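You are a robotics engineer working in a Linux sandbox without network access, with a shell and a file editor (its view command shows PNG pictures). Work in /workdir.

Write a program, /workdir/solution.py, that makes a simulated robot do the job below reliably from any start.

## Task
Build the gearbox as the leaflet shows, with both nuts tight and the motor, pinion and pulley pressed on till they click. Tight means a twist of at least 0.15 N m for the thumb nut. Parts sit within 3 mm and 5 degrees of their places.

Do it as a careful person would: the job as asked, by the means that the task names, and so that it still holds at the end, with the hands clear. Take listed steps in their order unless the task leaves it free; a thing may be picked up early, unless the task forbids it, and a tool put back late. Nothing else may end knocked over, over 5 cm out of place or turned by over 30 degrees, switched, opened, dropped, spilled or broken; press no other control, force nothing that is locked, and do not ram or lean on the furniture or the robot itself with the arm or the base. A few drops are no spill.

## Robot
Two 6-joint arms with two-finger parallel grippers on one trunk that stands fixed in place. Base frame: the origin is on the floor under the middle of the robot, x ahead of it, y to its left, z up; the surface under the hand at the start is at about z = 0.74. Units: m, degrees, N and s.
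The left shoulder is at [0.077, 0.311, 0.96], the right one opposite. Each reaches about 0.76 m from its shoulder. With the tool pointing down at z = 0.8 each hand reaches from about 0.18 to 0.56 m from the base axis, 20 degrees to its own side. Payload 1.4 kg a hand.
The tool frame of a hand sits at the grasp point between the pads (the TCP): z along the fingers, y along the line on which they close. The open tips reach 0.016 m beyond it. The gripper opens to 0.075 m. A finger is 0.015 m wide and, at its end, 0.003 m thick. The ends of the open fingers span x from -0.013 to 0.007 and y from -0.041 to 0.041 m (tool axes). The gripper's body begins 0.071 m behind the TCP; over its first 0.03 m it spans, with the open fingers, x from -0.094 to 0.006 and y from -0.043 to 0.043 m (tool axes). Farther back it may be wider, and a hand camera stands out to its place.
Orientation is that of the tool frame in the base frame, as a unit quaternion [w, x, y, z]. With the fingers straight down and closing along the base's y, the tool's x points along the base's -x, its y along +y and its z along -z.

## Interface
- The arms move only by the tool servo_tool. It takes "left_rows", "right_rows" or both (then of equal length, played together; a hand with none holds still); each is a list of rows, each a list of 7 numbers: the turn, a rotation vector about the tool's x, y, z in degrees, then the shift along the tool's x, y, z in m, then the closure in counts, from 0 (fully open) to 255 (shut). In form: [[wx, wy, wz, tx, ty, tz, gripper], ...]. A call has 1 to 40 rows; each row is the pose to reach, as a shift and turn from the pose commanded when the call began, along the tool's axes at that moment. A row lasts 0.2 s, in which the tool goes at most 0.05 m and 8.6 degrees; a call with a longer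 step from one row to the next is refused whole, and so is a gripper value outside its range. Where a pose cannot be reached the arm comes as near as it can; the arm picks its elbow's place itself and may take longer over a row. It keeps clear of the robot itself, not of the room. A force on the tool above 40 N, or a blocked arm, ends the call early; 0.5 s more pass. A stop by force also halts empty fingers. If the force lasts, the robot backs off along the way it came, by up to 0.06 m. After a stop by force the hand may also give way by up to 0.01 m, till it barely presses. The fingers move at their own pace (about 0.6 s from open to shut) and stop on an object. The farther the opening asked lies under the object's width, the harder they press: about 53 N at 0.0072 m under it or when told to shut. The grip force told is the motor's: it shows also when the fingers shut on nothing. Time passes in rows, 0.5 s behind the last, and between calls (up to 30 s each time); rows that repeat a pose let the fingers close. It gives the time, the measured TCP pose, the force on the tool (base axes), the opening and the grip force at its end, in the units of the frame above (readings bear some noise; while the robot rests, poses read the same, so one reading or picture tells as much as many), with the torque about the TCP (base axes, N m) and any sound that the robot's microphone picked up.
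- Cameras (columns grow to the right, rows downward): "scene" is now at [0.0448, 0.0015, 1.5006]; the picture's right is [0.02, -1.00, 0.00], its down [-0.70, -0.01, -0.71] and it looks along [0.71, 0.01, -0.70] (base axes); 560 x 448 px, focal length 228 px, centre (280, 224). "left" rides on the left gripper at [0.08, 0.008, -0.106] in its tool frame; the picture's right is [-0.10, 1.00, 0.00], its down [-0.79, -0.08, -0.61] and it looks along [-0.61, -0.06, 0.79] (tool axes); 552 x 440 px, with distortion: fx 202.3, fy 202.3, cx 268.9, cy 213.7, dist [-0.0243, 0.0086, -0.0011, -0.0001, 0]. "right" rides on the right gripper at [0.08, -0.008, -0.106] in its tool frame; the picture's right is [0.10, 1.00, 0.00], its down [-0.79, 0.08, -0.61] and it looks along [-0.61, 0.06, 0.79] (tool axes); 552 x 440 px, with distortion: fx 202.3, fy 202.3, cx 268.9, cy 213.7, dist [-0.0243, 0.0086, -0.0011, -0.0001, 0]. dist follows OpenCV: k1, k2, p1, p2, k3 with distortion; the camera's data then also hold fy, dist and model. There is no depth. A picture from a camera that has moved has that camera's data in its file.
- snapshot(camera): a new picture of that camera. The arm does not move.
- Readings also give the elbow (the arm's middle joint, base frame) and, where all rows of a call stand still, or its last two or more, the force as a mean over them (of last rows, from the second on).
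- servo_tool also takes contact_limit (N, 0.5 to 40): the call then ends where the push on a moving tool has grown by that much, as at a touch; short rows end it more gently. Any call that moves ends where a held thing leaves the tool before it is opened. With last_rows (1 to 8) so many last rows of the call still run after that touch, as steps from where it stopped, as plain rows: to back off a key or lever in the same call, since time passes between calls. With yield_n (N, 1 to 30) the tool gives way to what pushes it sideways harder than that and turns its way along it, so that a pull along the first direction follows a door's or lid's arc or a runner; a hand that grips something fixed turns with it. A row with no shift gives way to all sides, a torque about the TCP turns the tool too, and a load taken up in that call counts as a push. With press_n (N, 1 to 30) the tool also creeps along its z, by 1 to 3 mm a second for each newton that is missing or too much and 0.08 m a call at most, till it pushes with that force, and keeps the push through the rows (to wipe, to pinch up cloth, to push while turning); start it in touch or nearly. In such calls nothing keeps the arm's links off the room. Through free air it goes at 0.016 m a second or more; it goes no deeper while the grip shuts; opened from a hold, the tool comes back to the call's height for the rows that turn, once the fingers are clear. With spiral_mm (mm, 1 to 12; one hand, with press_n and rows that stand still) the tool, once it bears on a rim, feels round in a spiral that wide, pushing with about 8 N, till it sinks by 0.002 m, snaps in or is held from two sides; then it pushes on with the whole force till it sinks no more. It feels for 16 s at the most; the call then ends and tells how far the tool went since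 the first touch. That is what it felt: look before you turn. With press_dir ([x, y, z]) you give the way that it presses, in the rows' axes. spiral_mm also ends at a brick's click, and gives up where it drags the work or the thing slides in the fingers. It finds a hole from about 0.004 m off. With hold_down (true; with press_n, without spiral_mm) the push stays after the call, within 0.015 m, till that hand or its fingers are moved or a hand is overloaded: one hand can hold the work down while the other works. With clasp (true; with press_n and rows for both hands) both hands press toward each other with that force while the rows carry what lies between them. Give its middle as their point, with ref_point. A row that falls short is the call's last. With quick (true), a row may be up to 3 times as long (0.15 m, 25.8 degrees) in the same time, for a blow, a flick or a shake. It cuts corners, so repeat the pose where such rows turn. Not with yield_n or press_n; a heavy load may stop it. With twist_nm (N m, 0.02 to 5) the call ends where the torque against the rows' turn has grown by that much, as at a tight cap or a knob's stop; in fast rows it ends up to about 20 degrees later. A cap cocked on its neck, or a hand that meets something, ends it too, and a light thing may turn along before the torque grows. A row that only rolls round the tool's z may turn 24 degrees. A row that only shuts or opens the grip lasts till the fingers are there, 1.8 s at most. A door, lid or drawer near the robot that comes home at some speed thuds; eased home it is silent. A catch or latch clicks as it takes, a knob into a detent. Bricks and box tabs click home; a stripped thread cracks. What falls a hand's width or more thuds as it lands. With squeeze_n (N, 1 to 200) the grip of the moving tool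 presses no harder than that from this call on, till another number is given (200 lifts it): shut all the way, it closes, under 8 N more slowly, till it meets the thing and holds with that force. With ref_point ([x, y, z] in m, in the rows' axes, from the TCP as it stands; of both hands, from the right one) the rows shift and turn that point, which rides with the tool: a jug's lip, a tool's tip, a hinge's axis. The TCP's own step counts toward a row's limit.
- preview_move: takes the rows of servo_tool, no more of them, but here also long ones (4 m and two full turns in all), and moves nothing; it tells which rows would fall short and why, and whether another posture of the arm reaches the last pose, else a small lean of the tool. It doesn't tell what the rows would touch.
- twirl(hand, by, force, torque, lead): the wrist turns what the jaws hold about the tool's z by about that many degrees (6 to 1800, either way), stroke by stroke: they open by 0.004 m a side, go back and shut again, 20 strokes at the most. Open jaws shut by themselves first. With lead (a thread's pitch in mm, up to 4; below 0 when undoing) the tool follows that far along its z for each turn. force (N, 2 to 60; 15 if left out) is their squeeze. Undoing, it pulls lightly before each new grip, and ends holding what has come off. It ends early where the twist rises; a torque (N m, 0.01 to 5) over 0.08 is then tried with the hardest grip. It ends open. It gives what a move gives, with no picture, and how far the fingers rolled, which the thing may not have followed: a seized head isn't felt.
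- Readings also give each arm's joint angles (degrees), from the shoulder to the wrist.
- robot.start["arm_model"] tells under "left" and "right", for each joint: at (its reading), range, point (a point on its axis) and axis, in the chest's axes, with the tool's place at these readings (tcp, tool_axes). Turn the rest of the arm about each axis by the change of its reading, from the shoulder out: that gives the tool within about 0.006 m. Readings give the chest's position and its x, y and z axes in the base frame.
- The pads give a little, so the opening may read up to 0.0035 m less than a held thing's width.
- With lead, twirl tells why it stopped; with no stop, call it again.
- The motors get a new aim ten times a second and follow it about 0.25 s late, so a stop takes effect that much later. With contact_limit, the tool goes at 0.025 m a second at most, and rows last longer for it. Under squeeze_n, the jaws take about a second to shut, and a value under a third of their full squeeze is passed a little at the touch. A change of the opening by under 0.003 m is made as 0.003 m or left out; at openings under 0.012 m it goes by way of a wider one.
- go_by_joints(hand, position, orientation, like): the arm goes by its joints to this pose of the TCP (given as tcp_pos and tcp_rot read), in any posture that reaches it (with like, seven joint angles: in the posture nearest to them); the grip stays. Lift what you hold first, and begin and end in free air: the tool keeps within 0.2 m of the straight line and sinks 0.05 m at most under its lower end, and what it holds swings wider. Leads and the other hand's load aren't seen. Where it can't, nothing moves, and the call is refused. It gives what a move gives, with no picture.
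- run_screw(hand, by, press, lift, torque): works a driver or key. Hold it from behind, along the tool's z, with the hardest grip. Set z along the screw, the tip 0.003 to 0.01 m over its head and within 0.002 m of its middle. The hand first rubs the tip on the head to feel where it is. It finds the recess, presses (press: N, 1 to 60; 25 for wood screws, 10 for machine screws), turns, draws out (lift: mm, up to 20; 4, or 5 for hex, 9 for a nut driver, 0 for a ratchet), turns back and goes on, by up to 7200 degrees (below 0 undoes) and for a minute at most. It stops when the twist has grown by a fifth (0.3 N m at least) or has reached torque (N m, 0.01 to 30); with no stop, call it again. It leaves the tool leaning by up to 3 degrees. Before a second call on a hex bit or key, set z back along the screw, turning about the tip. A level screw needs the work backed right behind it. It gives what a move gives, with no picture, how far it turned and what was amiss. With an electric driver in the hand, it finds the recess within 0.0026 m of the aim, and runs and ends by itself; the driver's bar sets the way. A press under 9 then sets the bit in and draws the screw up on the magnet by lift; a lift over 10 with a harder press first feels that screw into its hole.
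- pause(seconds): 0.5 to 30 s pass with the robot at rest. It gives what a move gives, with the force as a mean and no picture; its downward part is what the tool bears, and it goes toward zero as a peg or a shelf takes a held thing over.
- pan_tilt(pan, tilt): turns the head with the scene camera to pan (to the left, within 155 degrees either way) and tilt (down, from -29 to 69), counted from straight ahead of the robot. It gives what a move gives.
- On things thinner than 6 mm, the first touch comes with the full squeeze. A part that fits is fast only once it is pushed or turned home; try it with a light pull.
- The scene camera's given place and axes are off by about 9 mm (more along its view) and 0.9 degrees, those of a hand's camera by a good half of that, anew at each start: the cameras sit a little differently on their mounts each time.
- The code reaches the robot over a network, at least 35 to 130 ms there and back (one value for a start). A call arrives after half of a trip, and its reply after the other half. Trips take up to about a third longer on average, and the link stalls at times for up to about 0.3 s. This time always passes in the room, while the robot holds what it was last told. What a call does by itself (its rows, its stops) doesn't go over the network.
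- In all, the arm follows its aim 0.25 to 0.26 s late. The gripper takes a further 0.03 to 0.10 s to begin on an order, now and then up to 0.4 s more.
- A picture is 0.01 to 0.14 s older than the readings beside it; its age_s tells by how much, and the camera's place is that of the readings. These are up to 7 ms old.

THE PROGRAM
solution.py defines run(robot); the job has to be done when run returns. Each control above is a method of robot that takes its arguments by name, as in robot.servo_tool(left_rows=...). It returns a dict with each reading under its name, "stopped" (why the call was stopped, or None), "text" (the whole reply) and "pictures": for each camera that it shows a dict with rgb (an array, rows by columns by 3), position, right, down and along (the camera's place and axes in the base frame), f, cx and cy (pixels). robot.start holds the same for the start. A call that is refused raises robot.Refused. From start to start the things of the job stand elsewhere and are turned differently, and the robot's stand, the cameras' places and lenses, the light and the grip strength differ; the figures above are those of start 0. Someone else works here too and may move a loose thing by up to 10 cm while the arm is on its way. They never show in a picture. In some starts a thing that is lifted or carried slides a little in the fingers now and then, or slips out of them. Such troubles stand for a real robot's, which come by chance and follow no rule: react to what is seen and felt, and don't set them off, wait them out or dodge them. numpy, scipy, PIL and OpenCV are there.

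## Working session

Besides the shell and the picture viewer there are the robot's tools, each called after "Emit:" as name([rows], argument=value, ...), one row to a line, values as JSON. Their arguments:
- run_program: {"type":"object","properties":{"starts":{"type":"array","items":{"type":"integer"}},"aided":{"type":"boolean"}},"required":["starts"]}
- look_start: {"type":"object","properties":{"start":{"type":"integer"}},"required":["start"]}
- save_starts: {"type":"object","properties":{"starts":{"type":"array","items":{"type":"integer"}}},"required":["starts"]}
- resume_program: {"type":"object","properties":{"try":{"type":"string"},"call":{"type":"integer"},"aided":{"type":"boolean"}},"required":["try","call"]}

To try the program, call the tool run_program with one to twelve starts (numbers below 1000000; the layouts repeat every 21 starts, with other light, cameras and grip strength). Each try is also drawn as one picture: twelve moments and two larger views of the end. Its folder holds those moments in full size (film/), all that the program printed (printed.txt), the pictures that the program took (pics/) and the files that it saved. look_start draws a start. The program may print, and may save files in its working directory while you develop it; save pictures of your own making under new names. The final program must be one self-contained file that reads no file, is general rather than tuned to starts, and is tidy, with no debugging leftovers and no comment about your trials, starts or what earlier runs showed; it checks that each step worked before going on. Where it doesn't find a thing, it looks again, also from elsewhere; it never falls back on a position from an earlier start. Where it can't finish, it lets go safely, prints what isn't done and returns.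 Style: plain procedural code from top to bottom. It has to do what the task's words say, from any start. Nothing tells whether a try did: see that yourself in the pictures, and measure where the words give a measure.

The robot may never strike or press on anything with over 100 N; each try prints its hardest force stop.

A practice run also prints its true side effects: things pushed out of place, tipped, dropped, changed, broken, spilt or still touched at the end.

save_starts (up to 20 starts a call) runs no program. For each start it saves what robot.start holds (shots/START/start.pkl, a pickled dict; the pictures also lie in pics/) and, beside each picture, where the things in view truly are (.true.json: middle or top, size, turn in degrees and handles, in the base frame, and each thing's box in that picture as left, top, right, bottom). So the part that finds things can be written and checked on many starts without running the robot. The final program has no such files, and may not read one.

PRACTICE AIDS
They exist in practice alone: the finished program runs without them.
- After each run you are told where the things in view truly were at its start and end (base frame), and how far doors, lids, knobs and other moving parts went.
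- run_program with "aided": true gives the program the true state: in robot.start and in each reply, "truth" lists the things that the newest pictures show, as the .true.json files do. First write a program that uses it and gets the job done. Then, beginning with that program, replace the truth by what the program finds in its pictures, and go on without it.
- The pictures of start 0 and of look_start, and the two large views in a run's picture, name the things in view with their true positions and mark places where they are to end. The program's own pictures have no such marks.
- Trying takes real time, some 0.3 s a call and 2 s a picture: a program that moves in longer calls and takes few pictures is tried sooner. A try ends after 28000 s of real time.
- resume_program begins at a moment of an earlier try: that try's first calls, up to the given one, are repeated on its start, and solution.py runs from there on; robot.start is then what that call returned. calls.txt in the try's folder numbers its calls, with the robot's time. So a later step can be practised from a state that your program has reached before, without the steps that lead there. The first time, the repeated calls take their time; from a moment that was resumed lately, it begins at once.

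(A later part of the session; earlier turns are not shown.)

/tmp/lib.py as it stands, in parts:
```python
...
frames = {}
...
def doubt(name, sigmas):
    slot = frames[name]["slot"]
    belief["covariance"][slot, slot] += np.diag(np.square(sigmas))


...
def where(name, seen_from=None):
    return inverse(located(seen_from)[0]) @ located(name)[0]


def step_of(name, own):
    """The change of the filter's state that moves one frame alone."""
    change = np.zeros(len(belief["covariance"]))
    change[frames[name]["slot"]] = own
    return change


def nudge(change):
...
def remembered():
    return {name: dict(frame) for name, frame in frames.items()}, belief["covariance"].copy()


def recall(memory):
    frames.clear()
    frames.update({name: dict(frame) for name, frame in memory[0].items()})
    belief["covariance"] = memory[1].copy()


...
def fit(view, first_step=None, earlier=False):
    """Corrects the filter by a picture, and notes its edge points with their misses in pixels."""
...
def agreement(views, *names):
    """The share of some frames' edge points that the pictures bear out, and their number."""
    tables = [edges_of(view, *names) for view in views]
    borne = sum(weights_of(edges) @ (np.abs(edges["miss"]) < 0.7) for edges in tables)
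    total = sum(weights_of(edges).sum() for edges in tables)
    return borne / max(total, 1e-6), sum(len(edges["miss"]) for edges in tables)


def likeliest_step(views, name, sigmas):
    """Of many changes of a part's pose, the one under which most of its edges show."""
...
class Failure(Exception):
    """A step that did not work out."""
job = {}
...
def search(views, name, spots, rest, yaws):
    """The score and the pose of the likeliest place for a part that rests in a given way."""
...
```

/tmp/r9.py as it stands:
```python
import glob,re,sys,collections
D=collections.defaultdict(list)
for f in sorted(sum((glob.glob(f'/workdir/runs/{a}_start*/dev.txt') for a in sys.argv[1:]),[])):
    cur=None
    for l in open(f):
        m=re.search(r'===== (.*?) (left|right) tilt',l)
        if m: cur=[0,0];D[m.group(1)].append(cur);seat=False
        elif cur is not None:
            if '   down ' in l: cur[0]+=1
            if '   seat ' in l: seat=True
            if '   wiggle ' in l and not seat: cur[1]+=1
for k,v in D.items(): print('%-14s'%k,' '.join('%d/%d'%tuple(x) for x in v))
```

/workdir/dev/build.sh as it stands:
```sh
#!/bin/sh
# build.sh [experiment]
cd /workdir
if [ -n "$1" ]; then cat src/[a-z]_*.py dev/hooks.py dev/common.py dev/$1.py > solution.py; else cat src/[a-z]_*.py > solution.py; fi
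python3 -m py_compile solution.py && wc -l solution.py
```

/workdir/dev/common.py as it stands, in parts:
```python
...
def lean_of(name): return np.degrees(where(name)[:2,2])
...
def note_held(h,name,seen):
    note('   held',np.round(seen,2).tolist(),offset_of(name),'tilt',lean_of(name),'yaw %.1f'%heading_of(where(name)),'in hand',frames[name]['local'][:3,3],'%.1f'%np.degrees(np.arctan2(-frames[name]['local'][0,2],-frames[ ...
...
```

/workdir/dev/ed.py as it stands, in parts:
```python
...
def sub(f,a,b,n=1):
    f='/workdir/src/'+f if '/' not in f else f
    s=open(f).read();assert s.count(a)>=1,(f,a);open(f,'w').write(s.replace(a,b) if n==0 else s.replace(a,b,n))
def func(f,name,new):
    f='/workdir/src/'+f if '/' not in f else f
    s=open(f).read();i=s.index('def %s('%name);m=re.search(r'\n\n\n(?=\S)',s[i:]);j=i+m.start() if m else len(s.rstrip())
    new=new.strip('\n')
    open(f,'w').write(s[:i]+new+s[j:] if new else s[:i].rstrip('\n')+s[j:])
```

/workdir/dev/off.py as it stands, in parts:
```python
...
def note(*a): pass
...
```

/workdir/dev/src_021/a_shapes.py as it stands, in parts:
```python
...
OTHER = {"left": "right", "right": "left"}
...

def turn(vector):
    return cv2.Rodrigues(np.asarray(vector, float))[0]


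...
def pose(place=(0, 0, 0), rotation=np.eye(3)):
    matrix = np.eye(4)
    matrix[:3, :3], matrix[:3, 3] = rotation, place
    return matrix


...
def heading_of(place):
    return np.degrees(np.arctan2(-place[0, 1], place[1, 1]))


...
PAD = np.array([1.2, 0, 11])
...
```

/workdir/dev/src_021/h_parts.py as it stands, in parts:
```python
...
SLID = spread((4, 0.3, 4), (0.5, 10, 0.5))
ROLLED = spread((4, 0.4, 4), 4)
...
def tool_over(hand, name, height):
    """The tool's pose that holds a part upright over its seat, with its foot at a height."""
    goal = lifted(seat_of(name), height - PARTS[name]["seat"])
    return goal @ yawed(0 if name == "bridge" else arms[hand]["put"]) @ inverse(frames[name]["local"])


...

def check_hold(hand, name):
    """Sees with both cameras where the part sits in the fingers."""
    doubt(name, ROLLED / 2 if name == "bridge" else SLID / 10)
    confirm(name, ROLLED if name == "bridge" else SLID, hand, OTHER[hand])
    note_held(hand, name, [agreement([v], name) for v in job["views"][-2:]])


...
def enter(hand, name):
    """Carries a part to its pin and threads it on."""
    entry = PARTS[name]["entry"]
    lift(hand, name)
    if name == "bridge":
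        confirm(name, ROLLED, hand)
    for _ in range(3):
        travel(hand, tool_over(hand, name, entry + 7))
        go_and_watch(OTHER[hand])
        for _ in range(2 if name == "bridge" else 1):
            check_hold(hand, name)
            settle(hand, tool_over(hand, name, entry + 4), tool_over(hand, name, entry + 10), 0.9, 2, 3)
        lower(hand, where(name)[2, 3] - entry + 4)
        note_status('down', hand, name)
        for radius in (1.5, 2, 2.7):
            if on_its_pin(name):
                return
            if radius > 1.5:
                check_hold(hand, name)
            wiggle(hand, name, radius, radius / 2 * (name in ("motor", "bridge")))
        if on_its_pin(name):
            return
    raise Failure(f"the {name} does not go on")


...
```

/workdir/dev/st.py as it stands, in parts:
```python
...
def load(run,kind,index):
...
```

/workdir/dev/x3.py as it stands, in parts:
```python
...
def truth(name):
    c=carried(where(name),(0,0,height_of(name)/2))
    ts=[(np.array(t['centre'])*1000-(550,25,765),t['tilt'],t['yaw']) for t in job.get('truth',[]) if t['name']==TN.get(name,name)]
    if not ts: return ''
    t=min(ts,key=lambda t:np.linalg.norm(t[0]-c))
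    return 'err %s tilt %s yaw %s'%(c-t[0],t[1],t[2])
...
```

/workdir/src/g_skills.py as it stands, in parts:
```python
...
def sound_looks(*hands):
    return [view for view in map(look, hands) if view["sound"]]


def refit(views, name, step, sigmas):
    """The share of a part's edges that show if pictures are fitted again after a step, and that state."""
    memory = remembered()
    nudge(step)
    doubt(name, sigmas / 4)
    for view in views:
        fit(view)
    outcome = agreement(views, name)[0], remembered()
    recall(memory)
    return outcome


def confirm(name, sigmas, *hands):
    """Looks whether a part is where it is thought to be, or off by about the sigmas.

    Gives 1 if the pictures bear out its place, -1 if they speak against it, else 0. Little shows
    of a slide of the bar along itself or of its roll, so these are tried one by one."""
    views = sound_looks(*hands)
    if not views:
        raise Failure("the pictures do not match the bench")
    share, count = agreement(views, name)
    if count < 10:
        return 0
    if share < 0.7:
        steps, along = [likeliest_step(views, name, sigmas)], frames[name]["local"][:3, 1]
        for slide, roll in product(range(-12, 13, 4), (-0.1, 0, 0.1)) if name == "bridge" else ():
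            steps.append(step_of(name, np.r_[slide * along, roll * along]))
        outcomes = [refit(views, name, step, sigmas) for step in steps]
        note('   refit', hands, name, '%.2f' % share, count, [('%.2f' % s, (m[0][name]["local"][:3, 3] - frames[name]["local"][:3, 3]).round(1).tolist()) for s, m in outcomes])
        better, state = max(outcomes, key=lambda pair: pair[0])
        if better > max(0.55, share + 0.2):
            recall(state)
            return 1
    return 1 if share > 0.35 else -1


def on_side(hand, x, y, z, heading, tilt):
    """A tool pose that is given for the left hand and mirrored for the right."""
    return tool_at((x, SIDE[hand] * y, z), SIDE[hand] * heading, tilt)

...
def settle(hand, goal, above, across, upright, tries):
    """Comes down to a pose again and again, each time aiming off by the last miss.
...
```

```bash
cd /workdir; for r in runs/01[5-9]_* runs/020_*; do [ -f $r/dev.txt ] && echo -n "$(basename $r): L$(grep -c 'look failed left' $r/dev.txt) R$(grep -c 'look failed right' $r/dev.txt) F$(grep -c FAILURE $r/dev.txt) n$(wc -l < $r/calls.txt) | "; done; echo; sed -n '1,/^def ground/p' src/e_search.py
```

```text
015_start21: L0 R34 F8 n739 | 015_start23: L4 R0 F0 n616 | 015_start25: L2 R1 F0 n600 | 015_start26: L11 R0 F12 n451 | 015_start28: L2 R0 F0 n587 | 015_start29: L1 R0 F0 n611 | 015_start30: L2 R0 F0 n603 | 015_start32: L6 R0 F0 n671 | 015_start33: L2 R0 F0 n595 | 015_start34: L9 R21 F12 n701 | 015_start35: L7 R3 F8 n791 | 015_start48: L1 R0 F0 n625 | 016_start21: L0 R17 F3 n623 | 016_start26: L7 R0 F0 n640 | 016_start32: L3 R1 F0 n618 | 016_start34: L2 R0 F0 n598 | 016_start35: L42 R3 F12 n447 | 016_start36: L2 R2 F0 n583 | 016_start37: L0 R11 F12 n397 | 016_start48: L1 R0 F0 n608 | 017_start35: L1 R0 F0 n293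 | 018_start35: L1 R0 F0 n344 | 019_start35: L0 R0 F0 n322 | 020_start21: L1 R10 F0 n661 | 020_start35: L2 R0 F0 n623 | 020_start37: L1 R0 F1 n598 | 020_start38: L2 R0 F0 n646 | 020_start44: L1 R0 F0 n584 | 020_start47: L1 R0 F0 n615 | 020_start48: L0 R0 F0 n619 | 020_start52: L0 R0 F0 n667 | 


# ---------------------------------------------------------------- finding things

def find_board():
    """Places the robot on the bench by the green board in the head camera's picture."""
    for pan, tilt in ((0, 50), (30, 50), (-30, 50), (0, 65), (0, 30)):
        call("pan_tilt", pan=pan, tilt=tilt)
        picture = take_picture("scene")
        view, eye = make_view("scene", picture), camera_pose(picture)
        set_up_camera("scene", "base", eye, 1.8)
        green = cv2.morphologyEx(view["green"].astype(np.uint8), cv2.MORPH_OPEN, np.ones((3, 3)))
        count, labels, stats, _ = cv2.connectedComponentsWithStats(green)
        for label in sorted(range(1, count), key=lambda i: -stats[i, cv2.CC_STAT_AREA])[:4]:
            sight = rays(view, eye, np.argwhere(labels == label)[:, ::-1] * 1.0)
            spots = eye[:3, 3] + sight * ((765 - eye[2, 3]) / np.minimum(sight[:, 2:], -0.05))
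            middle, sides, angle = cv2.minAreaRect(spots[:, :2].astype(np.float32))
            if abs(max(sides) - 600) > 70 or abs(min(sides) - 290) > 50:
                continue
            heading = (angle + (90 if sides[0] > sides[1] else 0) + 90) % 180 - 90
            bench = pose((*middle, 765)) @ yawed(heading)
            set_frame("base", None, inverse(bench), spread((15, 15, 6), (0.2, 0.2, 1.5)))
            fit(view)
            if agreement([view], "board")[0] > 0.4:
                return
    raise Failure("the board is not to be seen")


def explain(view):
    """Notes how far the known things let the eye see, and how well they account for each pixel."""
    solids, size, tint = scenery([*ARM_FRAMES, "pegs"]) + view["hands"], view["green"].shape, view["tint"]
    pixels = np.argwhere(np.ones((size[0] // 2, size[1] // 2)))[:, ::-1] * 2.0 + 0.5
    depth, hit, _ = cast(view["eye"][:3, 3], rays(view, view["eye"], pixels), solids, 0.5)
    view["depth"], hit = (a.reshape(size[0] // 2, -1).repeat(2, 0).repeat(2, 1) for a in (depth, hit))
    stuffs = np.array([shape["stuff"] for _, _, shape in solids] + ["room"])
    view["open"] = ~np.isin(stuffs, ("room", "finger", "hand", "lens"))[hit]
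    shaded = view["green"] & (likeness(tint, "teal", 1) < 0.3)
    view["explained"] = np.maximum(likeness(tint, "board", 1), shaded * np.clip(2 + 2 * tint[..., 2], 0, 1))
    for stuff in set(stuffs) & set(COLOURS) - {"board"}:
        own = cv2.dilate((stuffs == stuff)[hit].astype(np.uint8), np.ones((5, 5))) > 0
        fits = likeness(tint[own], stuff, 0) + likeness(tint[own], stuff, 1)
        view["explained"][own] = np.maximum(view["explained"][own], np.minimum(2 * fits, 1))
    view["gains"] = {}


def gain_map(view, stuff, top):
    """How much better a stuff accounts for each pixel than the known things do."""
    if (stuff, top) not in view["gains"]:
        alike = np.minimum(1.5 * likeness(view["tint"], stuff, top), 1)
        view["gains"][stuff, top] = (alike - view["explained"]) / (alike + view["explained"] + 0.2)
    return view["gains"][stuff, top]


def skin(name, rest, sight):
    """Evenly spread points on the side of a part that is in sight, the stuff and face at each,
    and the area that they cover."""
    right = unit(np.cross(sight, UP))
    plane = np.array([right, np.cross(sight, right)])
    outline = carried(rest, corners_of(name)) @ plane.T
    rows, sides = 21 if name == "bridge" else 11, np.ptp(outline, axis=0)
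    marks = (np.argwhere(np.ones((rows, rows))) + 0.5) / rows
    origin = -2000 * sight
    directions = unit((outline.min(0) + marks * sides) @ plane - origin)
    depth, hit, normal = cast(origin, directions, [(name, rest, shape) for shape in SHAPES[name]], -0.7)
    met = np.flatnonzero(hit >= 0)
    faces = [(SHAPES[name][hit[i]]["stuff"], int(normal[i, 2] > 0.7)) for i in met]
    return origin + directions[met] * depth[met, None], faces, sides.prod() * len(met) / rows ** 2


def pixels_of(view, points):
    """The rows and columns at which bench points fall, and whether they would show there."""
    pixels = project(view, view["eye"], points)
    shown = in_picture(view, pixels, 2)
    column, row = np.moveaxis(np.where(shown[..., None], pixels + 0.5, 0).astype(int), -1, 0)
    shown &= view["depth"][row, column] > np.linalg.norm(points - view["eye"][:3, 3], axis=-1) - 12
    return row, column, shown & view["open"][row, column]


def scores(views, name, rest, spots):
    """How much better the pictures are explained by the part resting at each spot."""
    gain, shows = np.zeros((2, len(spots)))
    for view in views:
        sights = spots - view["eye"][:3, 3]
        near = np.minimum(220 / np.linalg.norm(sights, axis=1), 2) ** 2
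        kinds, kind = np.unique((unit(sights) * 3).round(), axis=0, return_inverse=True)
        for own in (kind == number for number in range(len(kinds))):
            sight = unit(sights[own].mean(0) + 1e-6)
            local, faces, area = skin(name, rest, sight)
            size = area / skin(name, pose(), sight)[2] if tipping_of(rest) > 1 else 1
            row, column, shown = pixels_of(view, spots[own, None] + local)
            better = [gain_map(view, *face)[row[:, i], column[:, i]] for i, face in enumerate(faces)]
            gain[own] += near[own] * size * (np.transpose(better) * shown).mean(1)
            shows[own] += near[own] * shown.mean(1)
    return gain / (shows + 0.2)


def grid(middle, half_x, half_y, step):
    x, y = np.mgrid[-half_x:half_x + 0.1:step, -half_y:half_y + 0.1:step]
    return np.c_[x.ravel(), y.ravel(), 0 * x.ravel()] + middle


def ground(name):
```

```bash
cd /workdir; python3 /tmp/r9.py 020 2>&1 | cut -c1-220 | head -20; for r in runs/020_* runs/016_*; do echo -n "$(basename $r): settles $(grep -c 'settle' $r/dev.txt) wiggles $(grep -c wiggle $r/dev.txt) worst pick: "; grep -h " pick " $r/dev.txt | sed 's/.*off \[//; s/\]//' | python3 -c "
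import sys,numpy as np
a=np.loadtxt(sys.stdin);print(np.sort(np.linalg.norm(a,axis=1))[-3:].round(1))"; done
```

```text
motor          1/1 1/1 1/1 1/0 1/1 1/0 1/1 1/0
pinion         1/3 1/1 1/1 1/0 1/0 1/0 2/4 1/1
long spacer    2/6 1/1 1/1 1/1 1/1 1/1 1/1 1/1
short spacer   1/1 1/0 0/0 1/1 1/1 1/1 1/1 1/1 1/0
red gear       1/0 1/1 1/1 1/1 1/1 2/4 1/1 1/1
blue gear      1/0 1/1 1/1 1/1 1/1 1/1 1/1 1/1
yellow gear    1/1 1/1 1/1 1/1 1/1 1/1 1/1 1/2
white gear     1/0 1/0 1/1 1/1 1/1 1/1 1/1 1/1
first sleeve   1/0 1/1 1/1 1/1 1/1 1/1 1/1 1/0
second sleeve  1/1 1/1 1/1 1/1 1/1 1/1 1/0 1/0
bridge         1/1 1/1 1/0 1/0 0/0 0/0 1/0 1/0 1/0 2/6
first nut      1/1 1/0 2/4 1/1 1/1 1/1 1/1 1/1
second nut     2/4 1/0 1/0 1/0 1/1 1/0 1/1 1/0
pulley         2/3 1/1 1/1 1/1 1/1 1/1 1/0 1/0
020_start21: settles 75 wiggles 22 worst pick: [1.8 1.8 1.9]
020_start35: settles 64 wiggles 11 worst pick: [1.8 1.9 2.1]
020_start37: settles 63 wiggles 15 worst pick: [1.6 1.7 1.8]
020_start38: settles 63 wiggles 16 worst pick: [1.3 1.3 1.5]
020_start44: settles 61 wiggles 14 worst pick: [1.8 1.9 2.1]
020_start47: settles 73 wiggles 13 worst pick: [1.8 2.  2.4]
020_start48: settles 61 wiggles 14 worst pick: [1.3 1.4 1.4]
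020_start52: settles 69 wiggles 15 worst pick: [1.5 1.6 1.8]
016_start21: settles 66 wiggles 15 worst pick: [1.9 2.1 3.1]
016_start26: settles 66 wiggles 13 worst pick: [1.7 1.7 2. ]
016_start32: settles 64 wiggles 13 worst pick: [1.8 2.  4.7]
016_start34: settles 59 wiggles 12 worst pick: [1.4 1.7 2.3]
016_start35: settles 51 wiggles 9 worst pick: [1.9 1.9 3.3]
016_start36: settles 61 wiggles 10 worst pick: [1.8 1.9 2. ]
016_start37: settles 11 wiggles 2 worst pick: [0.8 0.8 1.8]
016_start48: settles 56 wiggles 12 worst pick: [1.7 1.7 1.8]
```

```bash
cd /workdir; rm -rf dev/src_022; cp -r src dev/src_022; sh dev/build.sh x7; (OMP_NUM_THREADS=1 timeout 560 python3 dev/mock.py 14 "move:bridge:(80,20,8)" > /tmp/m1.txt 2>&1 &  OMP_NUM_THREADS=1 timeout 560 python3 dev/mock.py 3 slide:bridge "drop:first nut" > /tmp/m2.txt 2>&1; wait); tail -n 12 /tmp/m1.txt /tmp/m2.txt | cut -c1-200; cat dev/final.py
```

```text
2179 solution.py
==> /tmp/m1.txt <==
MOCK move:bridge:(80,20,8)
At the bridge: the bridge is not where it was.
At the bridge: the bridge is not where it was.
MOCK hit left -2.7 {'b'} at 351
MOCK swing 0
The gearbox is built.
clock 579 real 222
blue gear [0. 0. 0.]; white gear [0. 0. 0.]; yellow gear [0. 0. 0.]; motor [0. 0. 0.]; pinion [0. 0. 0.]; long spacer [0. 0. 0.]; short spacer [0. 0. 0.]; bridge [0. 0. 0.]; first nut [0. 0. 0.]; seco
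==> /tmp/m2.txt <==
# final.py [out] : the program without the development notes
import glob,re,sys,ast
src=''.join(open(f).read() for f in sorted(glob.glob('/workdir/src/[a-z]_*.py')))
src=''.join(l for l in src.splitlines(True) if not re.match(r'\s*note(_fit|_misses|_status|_held)?\(',l))
out=sys.argv[1] if len(sys.argv)>1 else '/tmp/final.py'
open(out,'w').write(src);tree=ast.parse(src)
import builtins
top={n.name for n in tree.body if isinstance(n,(ast.FunctionDef,ast.ClassDef))}
for n in tree.body:
    if isinstance(n,ast.Assign): top|={x.id for t in n.targets for x in ast.walk(t) if isinstance(x,ast.Name)}
    if isinstance(n,(ast.Import,ast.ImportFrom)): top|={a.asname or a.name for a in n.names}
used={x.id for x in ast.walk(tree) if isinstance(x,ast.Name) and isinstance(x.ctx,ast.Load)}
print('unused globals',top-used)
for f in tree.body:
    if isinstance(f,ast.FunctionDef):
        st={x.id for x in ast.walk(f) if isinstance(x,ast.Name) and isinstance(x.ctx,ast.Store)}|{a.arg for x in ast.walk(f) if isinstance(x,ast.arguments) for a in x.args+[y for y in (x.vararg,x.kwarg) if y]}|{x.name for x in ast.walk(f) if isinstance(x,ast.ExceptHandler) and x.name}
        ld={x.id for x in ast.walk(f) if isinstance(x,ast.Name) and isinstance(x.ctx,ast.Load)}
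        if st-ld-{'_'}: print('unused',f.name,st-ld-{'_'})
        if ld-st-top-set(dir(builtins)): print('UNDEFINED',f.name,ld-st-top-set(dir(builtins)))
        if st&top: print('shadows',f.name,st&top)
L=src.splitlines();print(len(L),'lines')
for i,l in enumerate(L):
    if len(l)>110: print(i+1,len(l),l.strip()[:70])
```

```bash
cd /workdir; OMP_NUM_THREADS=1 timeout 570 python3 -u dev/mock.py 3 slide:bridge "drop:first nut" > /tmp/m2.txt 2>&1; cut -c1-200 /tmp/m2.txt | tail -20; ls -t /tmp | head; cat dev/mock.py | cut -c1-220 | head -130
```

```text
MOCK swing 14
MOCK slide:bridge
MOCK hit left -2.3 {'white gear'} at 319
MOCK hit left -2.4 {'white gear', 'yellow gear'} at 324
MOCK hit left -2.1 {'white gear'} at 329
At the bridge: the bridge is not to be seen.
At the bridge: the bridge is not to be seen.
At the bridge: the bridge is not to be seen.
At the bridge: the bridge is not to be seen.
At the bridge: the bridge is not to be seen.
At the bridge: the bridge is not to be seen.
At the bridge: the bridge is not to be seen.
m2.txt
bash_jobs.1000
bash_tool_372d8f16-a204-49c0-a2c6-bb1f8a8f32f9
m1.txt
q6.py
lib.py
q4.py
q5.py
q3.py
q2.py
# mock.py START [trouble ...] : runs /workdir/solution.py on a crude kinematic stand-in, to catch errors in the logic
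import os,sys
os.environ['SRC']='a-f'
import numpy as np,pickle,glob,cv2,time
from PIL import Image
src=''.join(open(f).read() for f in sorted(glob.glob('/workdir/src/[a-f]_*.py')));exec(src)
exec(open('/workdir/dev/common.py').read().split('def truth')[0])
k=int(sys.argv[1]);TR=sys.argv[2:];rng=np.random.default_rng(k)
start=pickle.load(open(f'/workdir/shots/{k}/start.pkl','rb'));B=pose((-550,-25,-765))
P={n:pose(TRUE[n])@yawed(90*(n=='motor')) for n in TRUE};PL=pose((-5,2.5,0));held={};clicked=set()
A={}
for h in HANDS:
    set_up_arm(h,start);q=backward(h,read_pose(h,start),np.radians(start[h+'_joint angles'])[JOINTS])[0]
    m=inverse(read_pose(h,start))@camera_pose(start['pictures'][h])
    A[h]=dict(q=q,aim=q.copy(),err=np.radians(rng.normal(0,1.3,6)),gap=75.,mount=m,tm=m@pose(rng.normal(0,2,3),turn(np.radians(rng.normal(0,.3,3)))))
def tool(h): return B@forward(h,A[h]['q']+A[h]['err'])[0]
def seatp(n): return PL@pose((0,PARTS[n]['y'],PARTS[n]['seat']))
def pin_of(n):
    return seatp(n) if 'nut' not in n and 'sleeve' not in n else min((seatp(m) for m in PARTS if m[-3:]==n[-3:]),key=lambda s:np.linalg.norm(s[:2,3]-P[n][:2,3]))
def rgb(stuff,top):
    a,b,l=COLOURS.get(stuff,COLOURS['finger'])[top];v=np.exp([a,0,b]);v=v/v.mean()*115*np.exp(l);return np.clip(v-12,0,255)
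def render(pic,eye):
    v=dict(focal=np.array([pic['f'],pic.get('fy',pic['f'])]),centre=np.array([pic['cx'],pic['cy']]),lens=np.array(pic.get('dist',np.zeros(5)),float))
    sol=[('b',pose(),s) for s in BO]+[('p',PL,s) for s in PLS]+[(n,P[n],s) for n in P for s in SHAPES[n]]
    for h in HANDS:
        T=tool(h);sol+=[(h,T,s) for s in PALM[h]]+[(h,T@pose((0,sd*A[h]['gap']/2,0)),s) for sd in(-1,1) for s in FI[sd]]
    H,W=pic['rgb'].shape[:2];key=(H,W,pic['f'])
    if key not in RAYS: RAYS[key]=rays(v,pose(),np.argwhere(np.ones((H,W)))[:,::-1]*1.)
    d,hit,nor=cast(eye[:3,3],RAYS[key]@eye[:3,:3].T,sol)
    tab=np.array([[rgb(s['stuff'],t) for t in(0,1)] for _,_,s in sol]+[[rgb('room',0)]*2])
    im=tab[hit,(nor[:,2]>.7)*1].reshape(H,W,3)
    return np.clip(cv2.GaussianBlur(im,(0,0),.7)+rng.normal(0,1.5,im.shape),0,255).astype(np.uint8)
RAYS={};BO=board();PLS=plate();PALM={h:palm(SIDE[h]) for h in HANDS};FI={s:finger(s) for s in(-1,1)}
S=dict(clock=0,heard=None,on={},z={})
def drop(n,lying=False):
    s=pin_of(n)
    if S['on'].get(n):
        z=S['z'].get(n,s[2,3]) if 'nut' in n else s[2,3] if n in clicked or not (n in PRESSED) else P[n][2,3]
        P[n]=pose((*s[:2,3],z))@yawed(heading_of(P[n]));return
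    R=P[n][:3,:3];yaw=heading_of(P[n])
    rest=pose(rotation=turn((np.radians(RESTS[n][1]),0,0))) if n!='bridge' and (lying or R[2,2]<.9) else pose()
    if R[2,2]<.9: yaw=np.degrees(np.arctan2(R[0,2],-R[1,2]))
    if R[2,2]<-.9 and n not in('motor','red gear'): rest=pose(rotation=turn((np.pi,0,0)))
    if R[2,2]<-.9 and n in EITHER_WAY: rest=pose()
    x,y=P[n][:2,3];g=8 if abs(x+5)<35 and abs(y-2.5)<107 else 10 if n=='bridge' and abs(x-100)<14 else 0
    P[n]=pose((x,y,g-carried(rest,corners_of(n))[:,2].min()))@yawed(yaw)@rest
def step(h,goal,closure):
    a=A[h];a['aim']=backward(h,goal,a['aim'])[0]
    lo,hi=arms[h]['limits'].T
    if ((a['aim']<lo)|(a['aim']>hi)).any(): print('MOCK limit',h,np.degrees(a['aim']).round(),'at %.0f'%S['clock'])
    a['q']=np.clip(a['q'],a['aim']-DRAG,a['aim']+DRAG);want=75*(1-closure/255);stop=None
    if h in held:
        n,loc=held[h];T=tool(h)@loc;s=pin_of(n);off=T[:3,3]-s[:3,3];ent=PARTS[n]['entry'];fix=np.zeros(3)
        if T[2,3]>ent+.2: S['on'][n]=False
        if T[2,3]<ent and np.hypot(*off[:2])<.8: S['on'][n]=True
        if S['on'].get(n):
            fix[:2]=-off[:2];floor=s[2,3]
            if (n in PRESSED) and n not in clicked:
                if T[2,3]<floor-2.5: clicked.add(n);S['heard']='snap'
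                else: floor+=3
            if 'nut' in n:
                dy=(heading_of(T)-heading_of(P[n])+180)%360-180
                z=S['z'].get(n,ent-5.5)+dy/360*3;S['mz']=S.get('mz',0)+.1 if z<s[2,3] and dy<-.5 else S.get('mz',0)
                S['z'][n]=floor=np.clip(z,s[2,3],ent-5.5);fix[2]=floor-T[2,3] if T[2,3]<ent-4.5 else 0
            else: fix[2]=max(0,floor-T[2,3])
        elif np.hypot(*off[:2])<6: fix[2]=max(0,ent-T[2,3])
        else: fix[2]=max(0,-carried(T,corners_of(n))[:,2].min())
        for it in range(3 if fix.any() else 0):
            tw=forward(h,a['q']+a['err'])[1];now=(tool(h)@loc)[:3,3]
            if not it: tgt=now+fix
            J=(tw[:3]-cross_matrix(now+(550,25,765))@tw[3:])[fix!=0];W=np.diag(1/STIFFNESS)
            a['q']=a['q']+W@J.T@np.linalg.solve(J@W@J.T,(tgt-now)[fix!=0])
        P[n]=tool(h)@loc
        far=np.linalg.norm(P[n][:2,3]-S['from'][:2])
        for t in list(TR):
            kind,who=t.split(':')[:2]
            if who==n and far>30 and kind in('slide','drop','topple','flip'):
                TR.remove(t);print('MOCK',t)
                if kind=='slide': held[h]=n,pose((2,0,3),turn((0,.14,0)))@loc
                else:
                    del held[h];a['gap']=0;stop='the held thing left the tool'
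                    if kind=='flip': P[n]=P[n]@pose(rotation=turn((np.pi,0,0)))
                    if len(t.split(':'))>2: x,y,yaw=eval(t.split(':')[2]);P[n]=pose((x,y,0))@yawed(yaw)@(pose(rotation=turn((np.pi,0,0))) if kind=='flip' else pose())
                    drop(n,kind=='topple')
        if h in held and want>a['gap']+1: del held[h];drop(n);S['mz']=0
    if h not in held:
        T=tool(h)
        if want<a['gap']:
            for n in P:
                c=carried(inverse(T)@P[n],np.vstack([s['ribs'] for s in SHAPES[n]]+[np.linspace(s['corners'],s['corners']*(1,1,0)+UP*s['middle'][2],4).reshape(-1,3) for s in SHAPES[n]]))
                m=(c[:,2]<16)&(c[:,2]>-6)&(c[:,0]<7)&(c[:,0]>-4.3-(16-c[:,2])*.9)&(abs(c[:,1])<a['gap']/2+1)
                if m.sum()>1 and np.ptp(c[m,1])>max(want,4):
                    if n=='bridge':
                        sk=(heading_of(T)-heading_of(P[n]))%180-90;P[n]=P[n]@yawed(sk)@pose((0,rng.normal()*2.5,0));print('MOCK swing %.0f'%sk)
                        c=carried(inverse(T)@P[n],np.array([(i*11,0,z) for i in(-1,1) for z in(0,5)]));m=np.ones(4,bool)
                    loc=inverse(T)@P[n];loc[1,3]-=(c[m,1].max()+c[m,1].min())/2;held[h]=n,loc;a['gap']=np.ptp(c[m,1])-1.5;S['from']=P[n][:3,3].copy();break
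        if h not in held: a['gap']=want
        for t in list(TR):
            kind,who=t.split(':')[:2]
            if kind=='move' and np.linalg.norm(T[:3,3]-P[who][:3,3])<70:
                TR.remove(t);print('MOCK',t);x,y,yaw=eval(t.split(':')[2]);P[who]=pose((x,y,0))@yawed(yaw);drop(who)
    # collisions of the hand
    T=tool(h);hs=[(h,T,s) for s in PALM[h]]+[(h,T@pose((0,sd*(a['gap']/2+1),0)),s) for sd in(-1,1) for s in FI[sd]]
    if T[2,3]<110:
        rest=[('b',pose(),s) for s in BO]+[('p',PL,s) for s in PLS]+[(n,P[n],s) for n in P for s in SHAPES[n] if n!=held.get(h,[0])[0]]
        c=clearance(hs,rest,0)
        if c<-.7 and S['clock']>S.get('hit',0)+5: S['hit']=S['clock'];print('MOCK hit %s %.1f'%(h,c),{x[0] for x in rest if clearance(hs,[x],0)<-.7},'at %.0f'%S['clock'])
    return stop
def reply(stop=None,pics={}):
    r=dict(clock=S['clock'],stopped=stop,text='',pictures=pics)
    if S['heard']: r['heard']=S['heard'];S['heard']=None
    for h in HANDS:
        T=forward(h,A[h]['q'])[0]
        r.update({h+'_tcp_pos':(T[:3,3]/1000).tolist(),h+'_tcp_rot':np.roll(Rotation.from_matrix(T[:3,:3]).as_quat(),1).tolist(),h+'_ft_force':[0,0,0],h+'_moment':[0,0,S.get('mz',0)],h+'_finger_gap':A[h]['gap']/1000,h+'_
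    if pics: r['truth']=[dict(name=TN.get(n,n),centre=((carried(P[n],(0,0,height_of(n)/2))+(550,25,765))/1000).tolist(),tilt=round(np.degrees(np.arccos(min(1,P[n][2,2])))),yaw=round(heading_of(P[n]))) for n in P]
    return r
class R:
    class Refused(Exception):pass
    start=start
    def pan_tilt(s,**k): return reply()
    def pause(s,**k): return reply()
    def go_by_joints(s,hand,position,orientation,like):
        a=A[hand];a['aim']=np.radians(like)[JOINTS];step(hand,forward(hand,a['aim'])[0],255*(1-a['gap']/75)+30*(hand in held));S['clock']+=2;return reply()
    def servo_tool(s,**k):
        stop=None;c0={h:forward(h,A[h]['aim'])[0] for h in HANDS}
        rows={h:k[h+'_rows'] for h in HANDS if h+'_rows' in k};n=len(list(rows.values())[0]);assert 1<=n<=40
        for i in range(n):
            for h in rows:
                w=rows[h][i];g=c0[h]@pose(np.array(w[3:6])*1000,turn(np.radians(w[:3])));assert 0<=w[6]<=255
                u=rows[h][i-1] if i else [0]*7;assert row_count(pose(np.array(u[3:6])*1000,turn(np.radians(u[:3]))),inverse(c0[h])@g,50,8.6)<=(3 if k.get('quick') else 1)
```

```bash
cd /workdir; sed -n '131,$p' dev/mock.py | cut -c1-250; ls -dt /tmp/mock* | head -3
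```

```text
                stop=stop or step(h,g,w[6])
            S['clock']+=.2
            if stop: break
        S['clock']+=.5;return reply(stop)
    def snapshot(s,camera):
        pic=dict(start['pictures'][camera])
        if camera=='scene': eye=B@camera_pose(pic)
        else:
            T=forward(camera,A[camera]['q'])[0]@A[camera]['mount'];eye=tool(camera)@A[camera]['tm']
            pic.update(position=(T[:3,3]/1000).tolist(),right=T[:3,0].tolist(),down=T[:3,1].tolist(),along=T[:3,2].tolist())
        pic['rgb']=render(pic,eye);Image.fromarray(pic['rgb']).save('last_%s.png'%camera);return reply(None,{camera:pic})
os.makedirs(f'/tmp/mock{k}',exist_ok=True);os.chdir(f'/tmp/mock{k}')
G={'__name__':'x'};exec(compile(open('/workdir/solution.py').read(),'/workdir/solution.py','exec'),G)
t=time.time();G['run'](R());print('clock %.0f real %.0f'%(S['clock'],time.time()-t))
for n in P: print(n,(P[n][:3,3]-pin_of(n)[:3,3]).round(1),end='; ')
/tmp/mock5
/tmp/mock3
/tmp/mock14
```

```bash
cd /tmp/mock3; grep -n -A60 "===== bridge" dev.txt | grep -v " fit " | sed 's/, \[[^]]*\])/)/g; s/[()'"'"']//g' | cut -c1-230 | head -60
```

```text
185:[236 290 119] ===== bridge left tilt 48 -75.99999999999999 -90 True
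186-[237 295 120]    watch array[ -42.21, -185.28,  108.49], np.float64-35.0
187-[242 301 122]    settle [ 0.05 -0.01  0.07] [ 0.01 -0.02 -0.01]
188-[242 301 122] pick [100.02   2.49  10.07] off [-0.05  0.01 -0.07]
189-[243 301 122] gap 20.851310906228708 0
190-[246 306 123]    watch array[ -42.21, -185.28,  108.49], np.float64-35.0
191-[247 306 124]       unseen left [bridge, 0.3, 157.0]
192-[248 306 125]       unseen right [bridge, 0.0, 63.0]
193-[248 306 138]    refit left, right bridge 0.19 220 [0.24, 0.17, 0.10, 0.07, 0.15, 0.09, 0.09, 0.21, 0.17, 0.14, 0.25, 0.21, 0.17, 0.21, 0.16, 0.14, 0.26, 0.16, 0.17, 0.21, 0.20, 0.23]
194-[248 306 138]    held [[0.33, 185.0], [0.0, 48.0]] [ 0.35 -0.09 22.96] tilt [-0.67  1.07] yaw -0.1 in hand [-12.18  -0.41  33.25] 47.0 err [-0.86 -0.53  6.99] tilt 8 yaw 1
195-[248 306 138]    settle [-0.35  0.09 -2.96] [1.07 0.67 0.14]
196-[249 308 138]    settle [-1.15  1.23 -2.96] [0.4  0.38 0.12]
197-[250 309 138]    settle [-1.17  1.2  -2.96] [0.39 0.38 0.11]
198-[252 311 139]       unseen left [bridge, 0.25, 168.0]
199-[253 311 140]       unseen right [bridge, 0.18, 65.0]
200-[253 311 153]    refit left, right bridge 0.22 233 [0.38, 0.18, 0.23, 0.20, 0.19, 0.21, 0.21, 0.22, 0.21, 0.24, 0.24, 0.26, 0.24, 0.25, 0.23, 0.25, 0.23, 0.29, 0.30, 0.18, 0.24, 0.28]
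201-[253 311 153]    held [[0.31, 201.0], [0.22, 50.0]] [ 1.17 -0.77 20.43] tilt [-3.02  0.63] yaw -1.2 in hand [-10.02  -0.61  34.62] 46.8 err [-0.92 -0.18  4.45] tilt 9 yaw 1
202-[253 311 153]    settle [-1.17  0.77 -0.43] [0.6  3.02 1.15]
203-[254 312 153]    settle [ 0.04  1.89 -0.46] [0.63 0.02 0.21]
204-[255 314 153]    settle [-0.17  0.14 -0.45] [0.06 0.06 0.02]
205-[256 315 153]    down [ 6.87 -4.26 20.44] F [0, 0, 0] M [0, 0, 0] lead [0.3  1.65 1.16 1.41 1.69 0.27] gap 20.9 0
206-[257 319 153]    wiggle [-7.76  9.26 -0.05] F [0, 0, 0] M [0, 0, 0] lead [ 0.01 -0.09  0.66 -0.48  0.01  0.25] gap 20.9 0
207-[258 319 154]       unseen left [bridge, 0.28, 158.0]
208-[259 319 154]       unseen right [bridge, 0.15, 41.0]
209-[259 319 168]    refit left, right bridge 0.24 199 [0.32, 0.31, 0.22, 0.25, 0.35, 0.32, 0.27, 0.28, 0.27, 0.25, 0.26, 0.25, 0.23, 0.26, 0.22, 0.21, 0.23, 0.26, 0.25, 0.20, 0.22, 0.23]
210-[259 319 168]    held [[0.32, 171.0], [0.04, 40.0]] [-7.73  9.37 -1.02] tilt [ 0.65 -3.44] yaw -0.4 in hand [-9.28 -0.56 35.26] 47.2 err [-0.53 -0.33  3.53] tilt 13 yaw 2
211-[260 322 168]    wiggle [ -8.48   8.15 -21.91] F [0, 0, 0] M [0, 0, 0] lead [-0.01 -0.27  0.7  -0.42  0.42  0.25] gap 20.9 0
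212-[261 322 169]       unseen left [second sleeve, 0.33, 13.0]
213-[262 322 169]       unseen right [bridge, 0.08, 34.0]
214-[262 322 184]    refit left, right bridge 0.26 101 [0.45, 0.33, 0.34, 0.25, 0.23, 0.27, 0.21, 0.34, 0.31, 0.26, 0.26, 0.26, 0.18, 0.13, 0.15, 0.19, 0.17, 0.24, 0.24, 0.21, 0.13, 0.14]
215-[262 322 184]    held [[0.18, 82.0], [0.09, 33.0]] [ -8.32   8.07 -22.46] tilt [ 2.62 -4.92] yaw 1.0 in hand [-8.96 -0.35 35.67] 49.5 err [-0.24 -0.44  2.99] tilt 14 yaw 2
216-[263 325 184]    wiggle [ -2.09   2.01 -26.88] F [0, 0, 0] M [0, 0, 0] lead [-0.    0.94  1.15  0.24  1.91  0.23] gap 20.9 0
217-[264 327 184]    seat [ 8.87 -5.4  18.97] F [0, 0, 0] M [0, 0, 0] lead [ 0.    2.34  1.54  1.95  2.99 -0.01] gap 20.9 0
218-[265 328 184]    watch array[ -42.21, -185.28,  108.49], np.float64-35.0
219-[266 328 184]       unseen left [bridge, 0.16, 190.0]
220-[267 328 185]       unseen right [bridge, 0.09, 77.0]
221-[267 328 198]    refit left, right bridge 0.13 267 [0.89, 0.14, 0.15, 0.13, 0.14, 0.17, 0.15, 0.17, 0.17, 0.15, 0.18, 0.12, 0.09, 0.15, 0.12, 0.14, 0.21, 0.21, 0.20, 0.25, 0.23, 0.21]
222-[267 328 198]    held [[0.26, 213.0], [0.1, 51.0]] [ 9.18 -5.26 16.05] tilt [ 2.42 -4.64] yaw 1.2 in hand [-6.41 -0.48 37.21] 56.0 err [-0.29 -0.02  0.05] tilt 5 yaw 1
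223-[268 331 199]    wiggle [-7.27  9.43 -6.54] F [0, 0, 0] M [0, 0, 0] lead [ 0.02 -0.09  0.66 -0.48 -0.04  0.23] gap 20.9 0
224-[269 332 199]    watch array[ -42.21, -185.28,  108.49], np.float64-35.0
225-[270 332 199]       unseen left [blue gear, 0.34, 27.0]
226-[271 332 200]    held [[0.88, 206.0], [1.0, 75.0]] [ 8.33 -3.75 15.97] tilt [-2.48  1.17] yaw -0.4 in hand [-6.33 -0.43 37.24] 56.1 err [-0.24  0.04 -0.03] tilt 3 yaw -1
227-[272 335 200]    wiggle [-7.03  9.15 -5.38] F [0, 0, 0] M [0, 0, 0] lead [ 0.02  0.03  0.66 -0.48  0.03  0.25] gap 20.9 0
228-[273 336 200]    watch array[ -42.21, -185.28,  108.49], np.float64-35.0
229-[274 336 200]       unseen left [blue gear, 0.24, 27.0]
230-[275 336 201]    held [[0.85, 206.0], [1.0, 75.0]] [ 8.3  -3.77 15.96] tilt [-2.5   1.21] yaw -0.4 in hand [-6.32 -0.38 37.26] 56.1 err [-0.17  0.03 -0.04] tilt 3 yaw -1
231-[278 339 202]       unseen left [bridge, 0.24, 217.0]
232-[279 339 202]       unseen right [bridge, 0.14, 77.0]
233-[279 339 212]    refit left, right bridge 0.20 294 [0.23, 0.17, 0.17, 0.22, 0.21, 0.23, 0.21, 0.20, 0.22, 0.23, 0.18, 0.19, 0.21, 0.15, 0.14, 0.17, 0.17, 0.16, 0.19, 0.17, 0.23, 0.22]
234-[279 339 212] LEFT bridge -1 [ 8.64 -3.76 15.21] [-2.6   1.24] fast False err [ 0.05  0.09 55.2 ] tilt 0 yaw -1
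235-[281 341 213]       unseen left [bridge, 0.14, 223.0]
236-[284 352 215]       unseen right [bridge, 0.19, 249.0]
237-[287 363 216]       unseen left [bridge, 0.0, 357.0]
238-[287 363 217]    seek bridge [-0.12, 0, -0.71, 0]
239-[287 363 218]    try bridge -0.12 0.53 tip 2 yaw -0 [-28.08 -11.68   9.32] err [-31.53 -10.35  -1.21] tilt 0 yaw -1
240-[287 363 218] inspect bridge 3 False [ 3.34 -0.99 65.87] tip 3 yaw -0 err [-0.11  0.34 55.35] tilt 0 yaw -1
241-[295 377 222]    seek bridge [-0.02, 0, -0.50, 0]
242-[299 386 229]    seek bridge [-0.02, 0, -0.51, 0]
243-[303 394 238]    seek bridge [-0.03, 0, -0.58, 0]
244-[307 403 251]    seek bridge [-0.02, 0, -0.54, 0]
```

```bash
cd /workdir; cat > /tmp/q7.py <<'E'
import glob,re,sys,ast,collections
n=collections.Counter()
for f in sorted(glob.glob('/workdir/runs/016_*/dev.txt')+glob.glob('/workdir/runs/020_*/dev.txt')+glob.glob('/workdir/runs/015_*/dev.txt')):
    part=None;prev=''
    for l in open(f):
        m=re.search(r'===== (.*?) (left|right)',l)
        if m: part=m.group(1)
        m=re.search(r'held (\[\[.*?\]\]) \[(.*?)\].*(err .*)',l)
        if m:
            s=ast.literal_eval(m.group(1));c=sum(x[1] for x in s);sh=sum(x[0]*x[1] for x in s)/max(c,1);n[part]+=1
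            if sh<.45 or c<10: print(f.split('/')[3],part,s,'z',m.group(2).split()[-1],m.group(3)[:40],'REFIT' if 'refit' in prev else '')
        prev=l
print(n)
E
python3 /tmp/q7.py | cut -c1-150 | tail -50
```

```text
015_start28 pinion [[0.36, 25.0], [0.56, 20.0]] z 0.12 err [ 0.04 -0.73  0.12] tilt 1 yaw -98.0 REFIT
015_start34 pulley [[0.13, 20.0], [0.42, 33.0]] z 90.57 err [ 2.18 -1.46  2.4 ] tilt 9 yaw -71.0 REFIT
Counter({'bridge': 78, 'pinion': 67, 'first sleeve': 62, 'long spacer': 61, 'red gear': 61, 'motor': 58, 'white gear': 56, 'short spacer': 55, 'yellow
```

```bash
cd /workdir; python3 - <<'E'
import sys;sys.path.insert(0,'/workdir/dev')
from ed import *
func('g_skills.py','refit','''
def refit(views, name, step, sigmas):
    """Tries a step of a part on some pictures. Returns the share of its edges that then show, that
    state and the views as they were fitted."""
    memory, views = remembered(), [dict(view) for view in views]
    nudge(step)
    doubt(name, sigmas / 4)
    for view in views:
        fit(view)
    outcome = agreement(views, name)[0], remembered(), views
    recall(memory)
    return outcome


def slips_of(name):
    """Small steps by which the bar may pitch, slide and roll between the pads."""
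    local, pitch = frames[name]["local"], np.radians([0, 3, 0])
    return (np.r_[np.cross(pitch, local[:3, 3] - PAD), pitch], np.r_[3.5 * local[:3, 1], 0, 0, 0],
            np.r_[0, 0, 0, np.radians(3) * local[:3, 1]])


def hunt(views, name, sigmas):
    """Seeks a pose near by under which more of a part's edges show. Returns that share and state.

    A slip moves the ends of the bar too far to be followed, so its slips are tried one by one."""
    memory, held_bar = remembered(), name == "bridge" and frames[name]["parent"]
    best = agreement(views, name)[0], memory, views
    for slip in (None, *slips_of(name), None) if held_bar else (None,):
        if best[0] < 0.75:
            recall(best[1])
            if slip is None:
                steps = [likeliest_step(best[2], name, sigmas)]
            else:
                steps = [step_of(name, count * slip) for count in range(-4, 5) if count]
            best = max([best] + [refit(best[2], name, step, sigmas) for step in steps], key=first_of)
            note('   refit', name, '%.2f' % best[0], (best[1][0][name]["local"][:3, 3] - memory[0][name]["local"][:3, 3]).round(1))
    recall(memory)
    return best[:2]
''')
func('g_skills.py','confirm','''
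def confirm(name, sigmas, *hands):
    """Looks whether a part is where it is thought to be, or off by about the sigmas.

    Gives 1 if the pictures bear out its place, -1 if they speak against it, else 0."""
    views = sound_looks(*hands)
    if not views:
        raise Failure("the pictures do not match the bench")
    share, count = agreement(views, name)
    if count < 10:
        return 0
    if share < 0.7:
        better, state = hunt(views, name, sigmas)
        if better > max(0.55, share + 0.2):
            recall(state)
            return 1
    return 1 if share > 0.35 else -1
''')
import glob
for f in glob.glob('/workdir/src/*.py'):
    s=open(f).read();t=s.replace('key=lambda pair: pair[0]','key=first_of')
    if t!=s: open(f,'w').write(t);print(f)
sub('a_shapes.py','''def turn(vector):''','''def first_of(items):
    return items[0]


def turn(vector):''')
sub('h_parts.py','''    confirm(name, ROLLED if name == "bridge" else SLID, hand, OTHER[hand])
    note_held(hand, name, [agreement([v], name) for v in job["views"][-2:]])
''','''    seen = confirm(name, ROLLED if name == "bridge" else SLID, hand, OTHER[hand])
    note_held(hand, name, [agreement([v], name) for v in job["views"][-2:]])
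    return seen >= 0
''')
sub('h_parts.py','''"""Sees with both cameras where the part sits in the fingers."""''','''"""Sees with both cameras where the part sits in the fingers. Returns whether that worked."""''')
sub('h_parts.py','''            check_hold(hand, name)
            settle(hand, tool_over(hand, name, entry + 4), tool_over(hand, name, entry + 10), 0.9, 2, 3)
''','''            sure = check_hold(hand, name)
            settle(hand, tool_over(hand, name, entry + 4), tool_over(hand, name, entry + 10), 0.9, 2, 3)
        if not sure:
            continue
''')
sub('h_parts.py','''            if radius > 1.5:
                check_hold(hand, name)
''','''            if radius > 1.5 and not check_hold(hand, name):
                break
''')
E
grep -n "lambda" src/*.py | cut -c1-170
cat > /tmp/q8.py <<'E'
import sys;sys.path.insert(0,'/workdir/dev')
from st import *
import off
off.note=lambda *a:0
def show(tag,t,v):
    B=where('bridge');print(tag,v,truth('bridge'),'roll %.1f pitch %.1f yaw %.1f'%(*lean_of('bridge'),heading_of(B)),'%.0f s'%(time.time()-t))
for run in sys.argv[1:]:
    ST=pickle.load(open(f'/workdir/runs/{run}/states.pkl','rb'))[0]
    cs=[s for s in ST if s[0]=='confirm' and s[3]['bridge']['parent']]
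    hand=cs[0][2][2]
    load(run,'confirm',cs[0][1]);t=time.time()
    show(run+' lift',t,confirm('bridge',ROLLED,hand))
    for s in cs[1:3]:
        job['i']=s[1];t=time.time()
        doubt('bridge',ROLLED/2);show(' hold',t,confirm('bridge',ROLLED,hand,OTHER[hand]))
    good=frames['bridge']['local']
    for deg,sh in ((8,(2,0,3)),(-6,(-3,0,2)),(12,(0,0,-2)),(-3,(4,0,-5))):
        load(run,'confirm',cs[2][1]);frames['bridge']['local']=pose(PAD+sh)@pose(rotation=turn((0,np.radians(deg),0)))@pose(-PAD)@good
        for s in cs[2:4]:
            job['i']=s[1];t=time.time();doubt('bridge',ROLLED/2);show('   slid %d'%deg,t,confirm('bridge',ROLLED,hand,OTHER[hand]))
E
(OMP_NUM_THREADS=1 python3 /tmp/q8.py 021_start1 021_start35 > /tmp/o1 2>&1 & OMP_NUM_THREADS=1 python3 /tmp/q8.py 021_start7 021_start9 >/tmp/o2 2>&1; wait); cat /tmp/o1 /tmp/o2 | cut -c1-150
```

```text
/workdir/src/g_skills.py
/workdir/src/f_plan.py
src/e_search.py:14:        for label in sorted(range(1, count), key=lambda i: -stats[i, cv2.CC_STAT_AREA])[:4]:
src/e_search.py:153:    return sorted(found, key=lambda pair: -pair[0])
src/f_plan.py:171:    gripped = min(SHAPES[name], key=lambda shape: abs(2 * shape["half"][1] - PARTS[name]["width"]))
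src/f_plan.py:240:        for hand in sorted(HANDS, key=lambda hand: -SIDE[hand] * eye[1]):
021_start1 lift 1 err [-3.16 10.68 -0.97] tilt 8 yaw -71.0 roll 0.4 pitch -7.2 yaw 20.2 4 s
 hold -1 err [ 0.37 12.31 -1.28] tilt 6 yaw -90.0 roll 0.9 pitch -6.1 yaw 0.2 16 s
 hold 1 err [-0.67 20.56  2.34] tilt 5 yaw -90.0 roll -1.4 pitch -12.2 yaw -0.1 16 s
   slid 8 1 err [-0.55 30.7   4.51] tilt 5 yaw -90.0 roll 6.1 pitch -11.3 yaw 2.3 15 s
Traceback (most recent call last):
  File "/tmp/q8.py", line 20, in <module>
    job['i']=s[1];t=time.time();doubt('bridge',ROLLED/2);show('   slid %d'%deg,t,confirm('bridge',ROLLED,hand,OTHER[hand]))
                                                                                 ~~~~~~~^^^^^^^^^^^^^^^^^^^^^^^^^^^^^^^^^^
  File "/tmp/lib.py", line 1565, in confirm
    raise Failure("the pictures do not match the bench")
off.Failure: the pictures do not match the bench
021_start7 lift 1 err [-2.95  9.73  0.96] tilt 1 yaw -75.0 roll 1.5 pitch -6.8 yaw 15.9 4 s
 hold 1 err [-0.6   9.13  1.02] tilt 0 yaw -90.0 roll -0.3 pitch -5.5 yaw 1.9 16 s
 hold 1 err [-0.36  7.64 -0.01] tilt 1 yaw -90.0 roll -1.1 pitch -5.6 yaw 3.3 17 s
   slid 8 1 err [ 0.82  9.68 -2.44] tilt 1 yaw -90.0 roll -0.3 pitch -7.7 yaw 4.3 17 s
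Traceback (most recent call last):
  File "/tmp/q8.py", line 20, in <module>
    job['i']=s[1];t=time.time();doubt('bridge',ROLLED/2);show('   slid %d'%deg,t,confirm('bridge',ROLLED,hand,OTHER[hand]))
                                                                                 ~~~~~~~^^^^^^^^^^^^^^^^^^^^^^^^^^^^^^^^^^
  File "/tmp/lib.py", line 1565, in confirm
    raise Failure("the pictures do not match the bench")
off.Failure: the pictures do not match the bench
```

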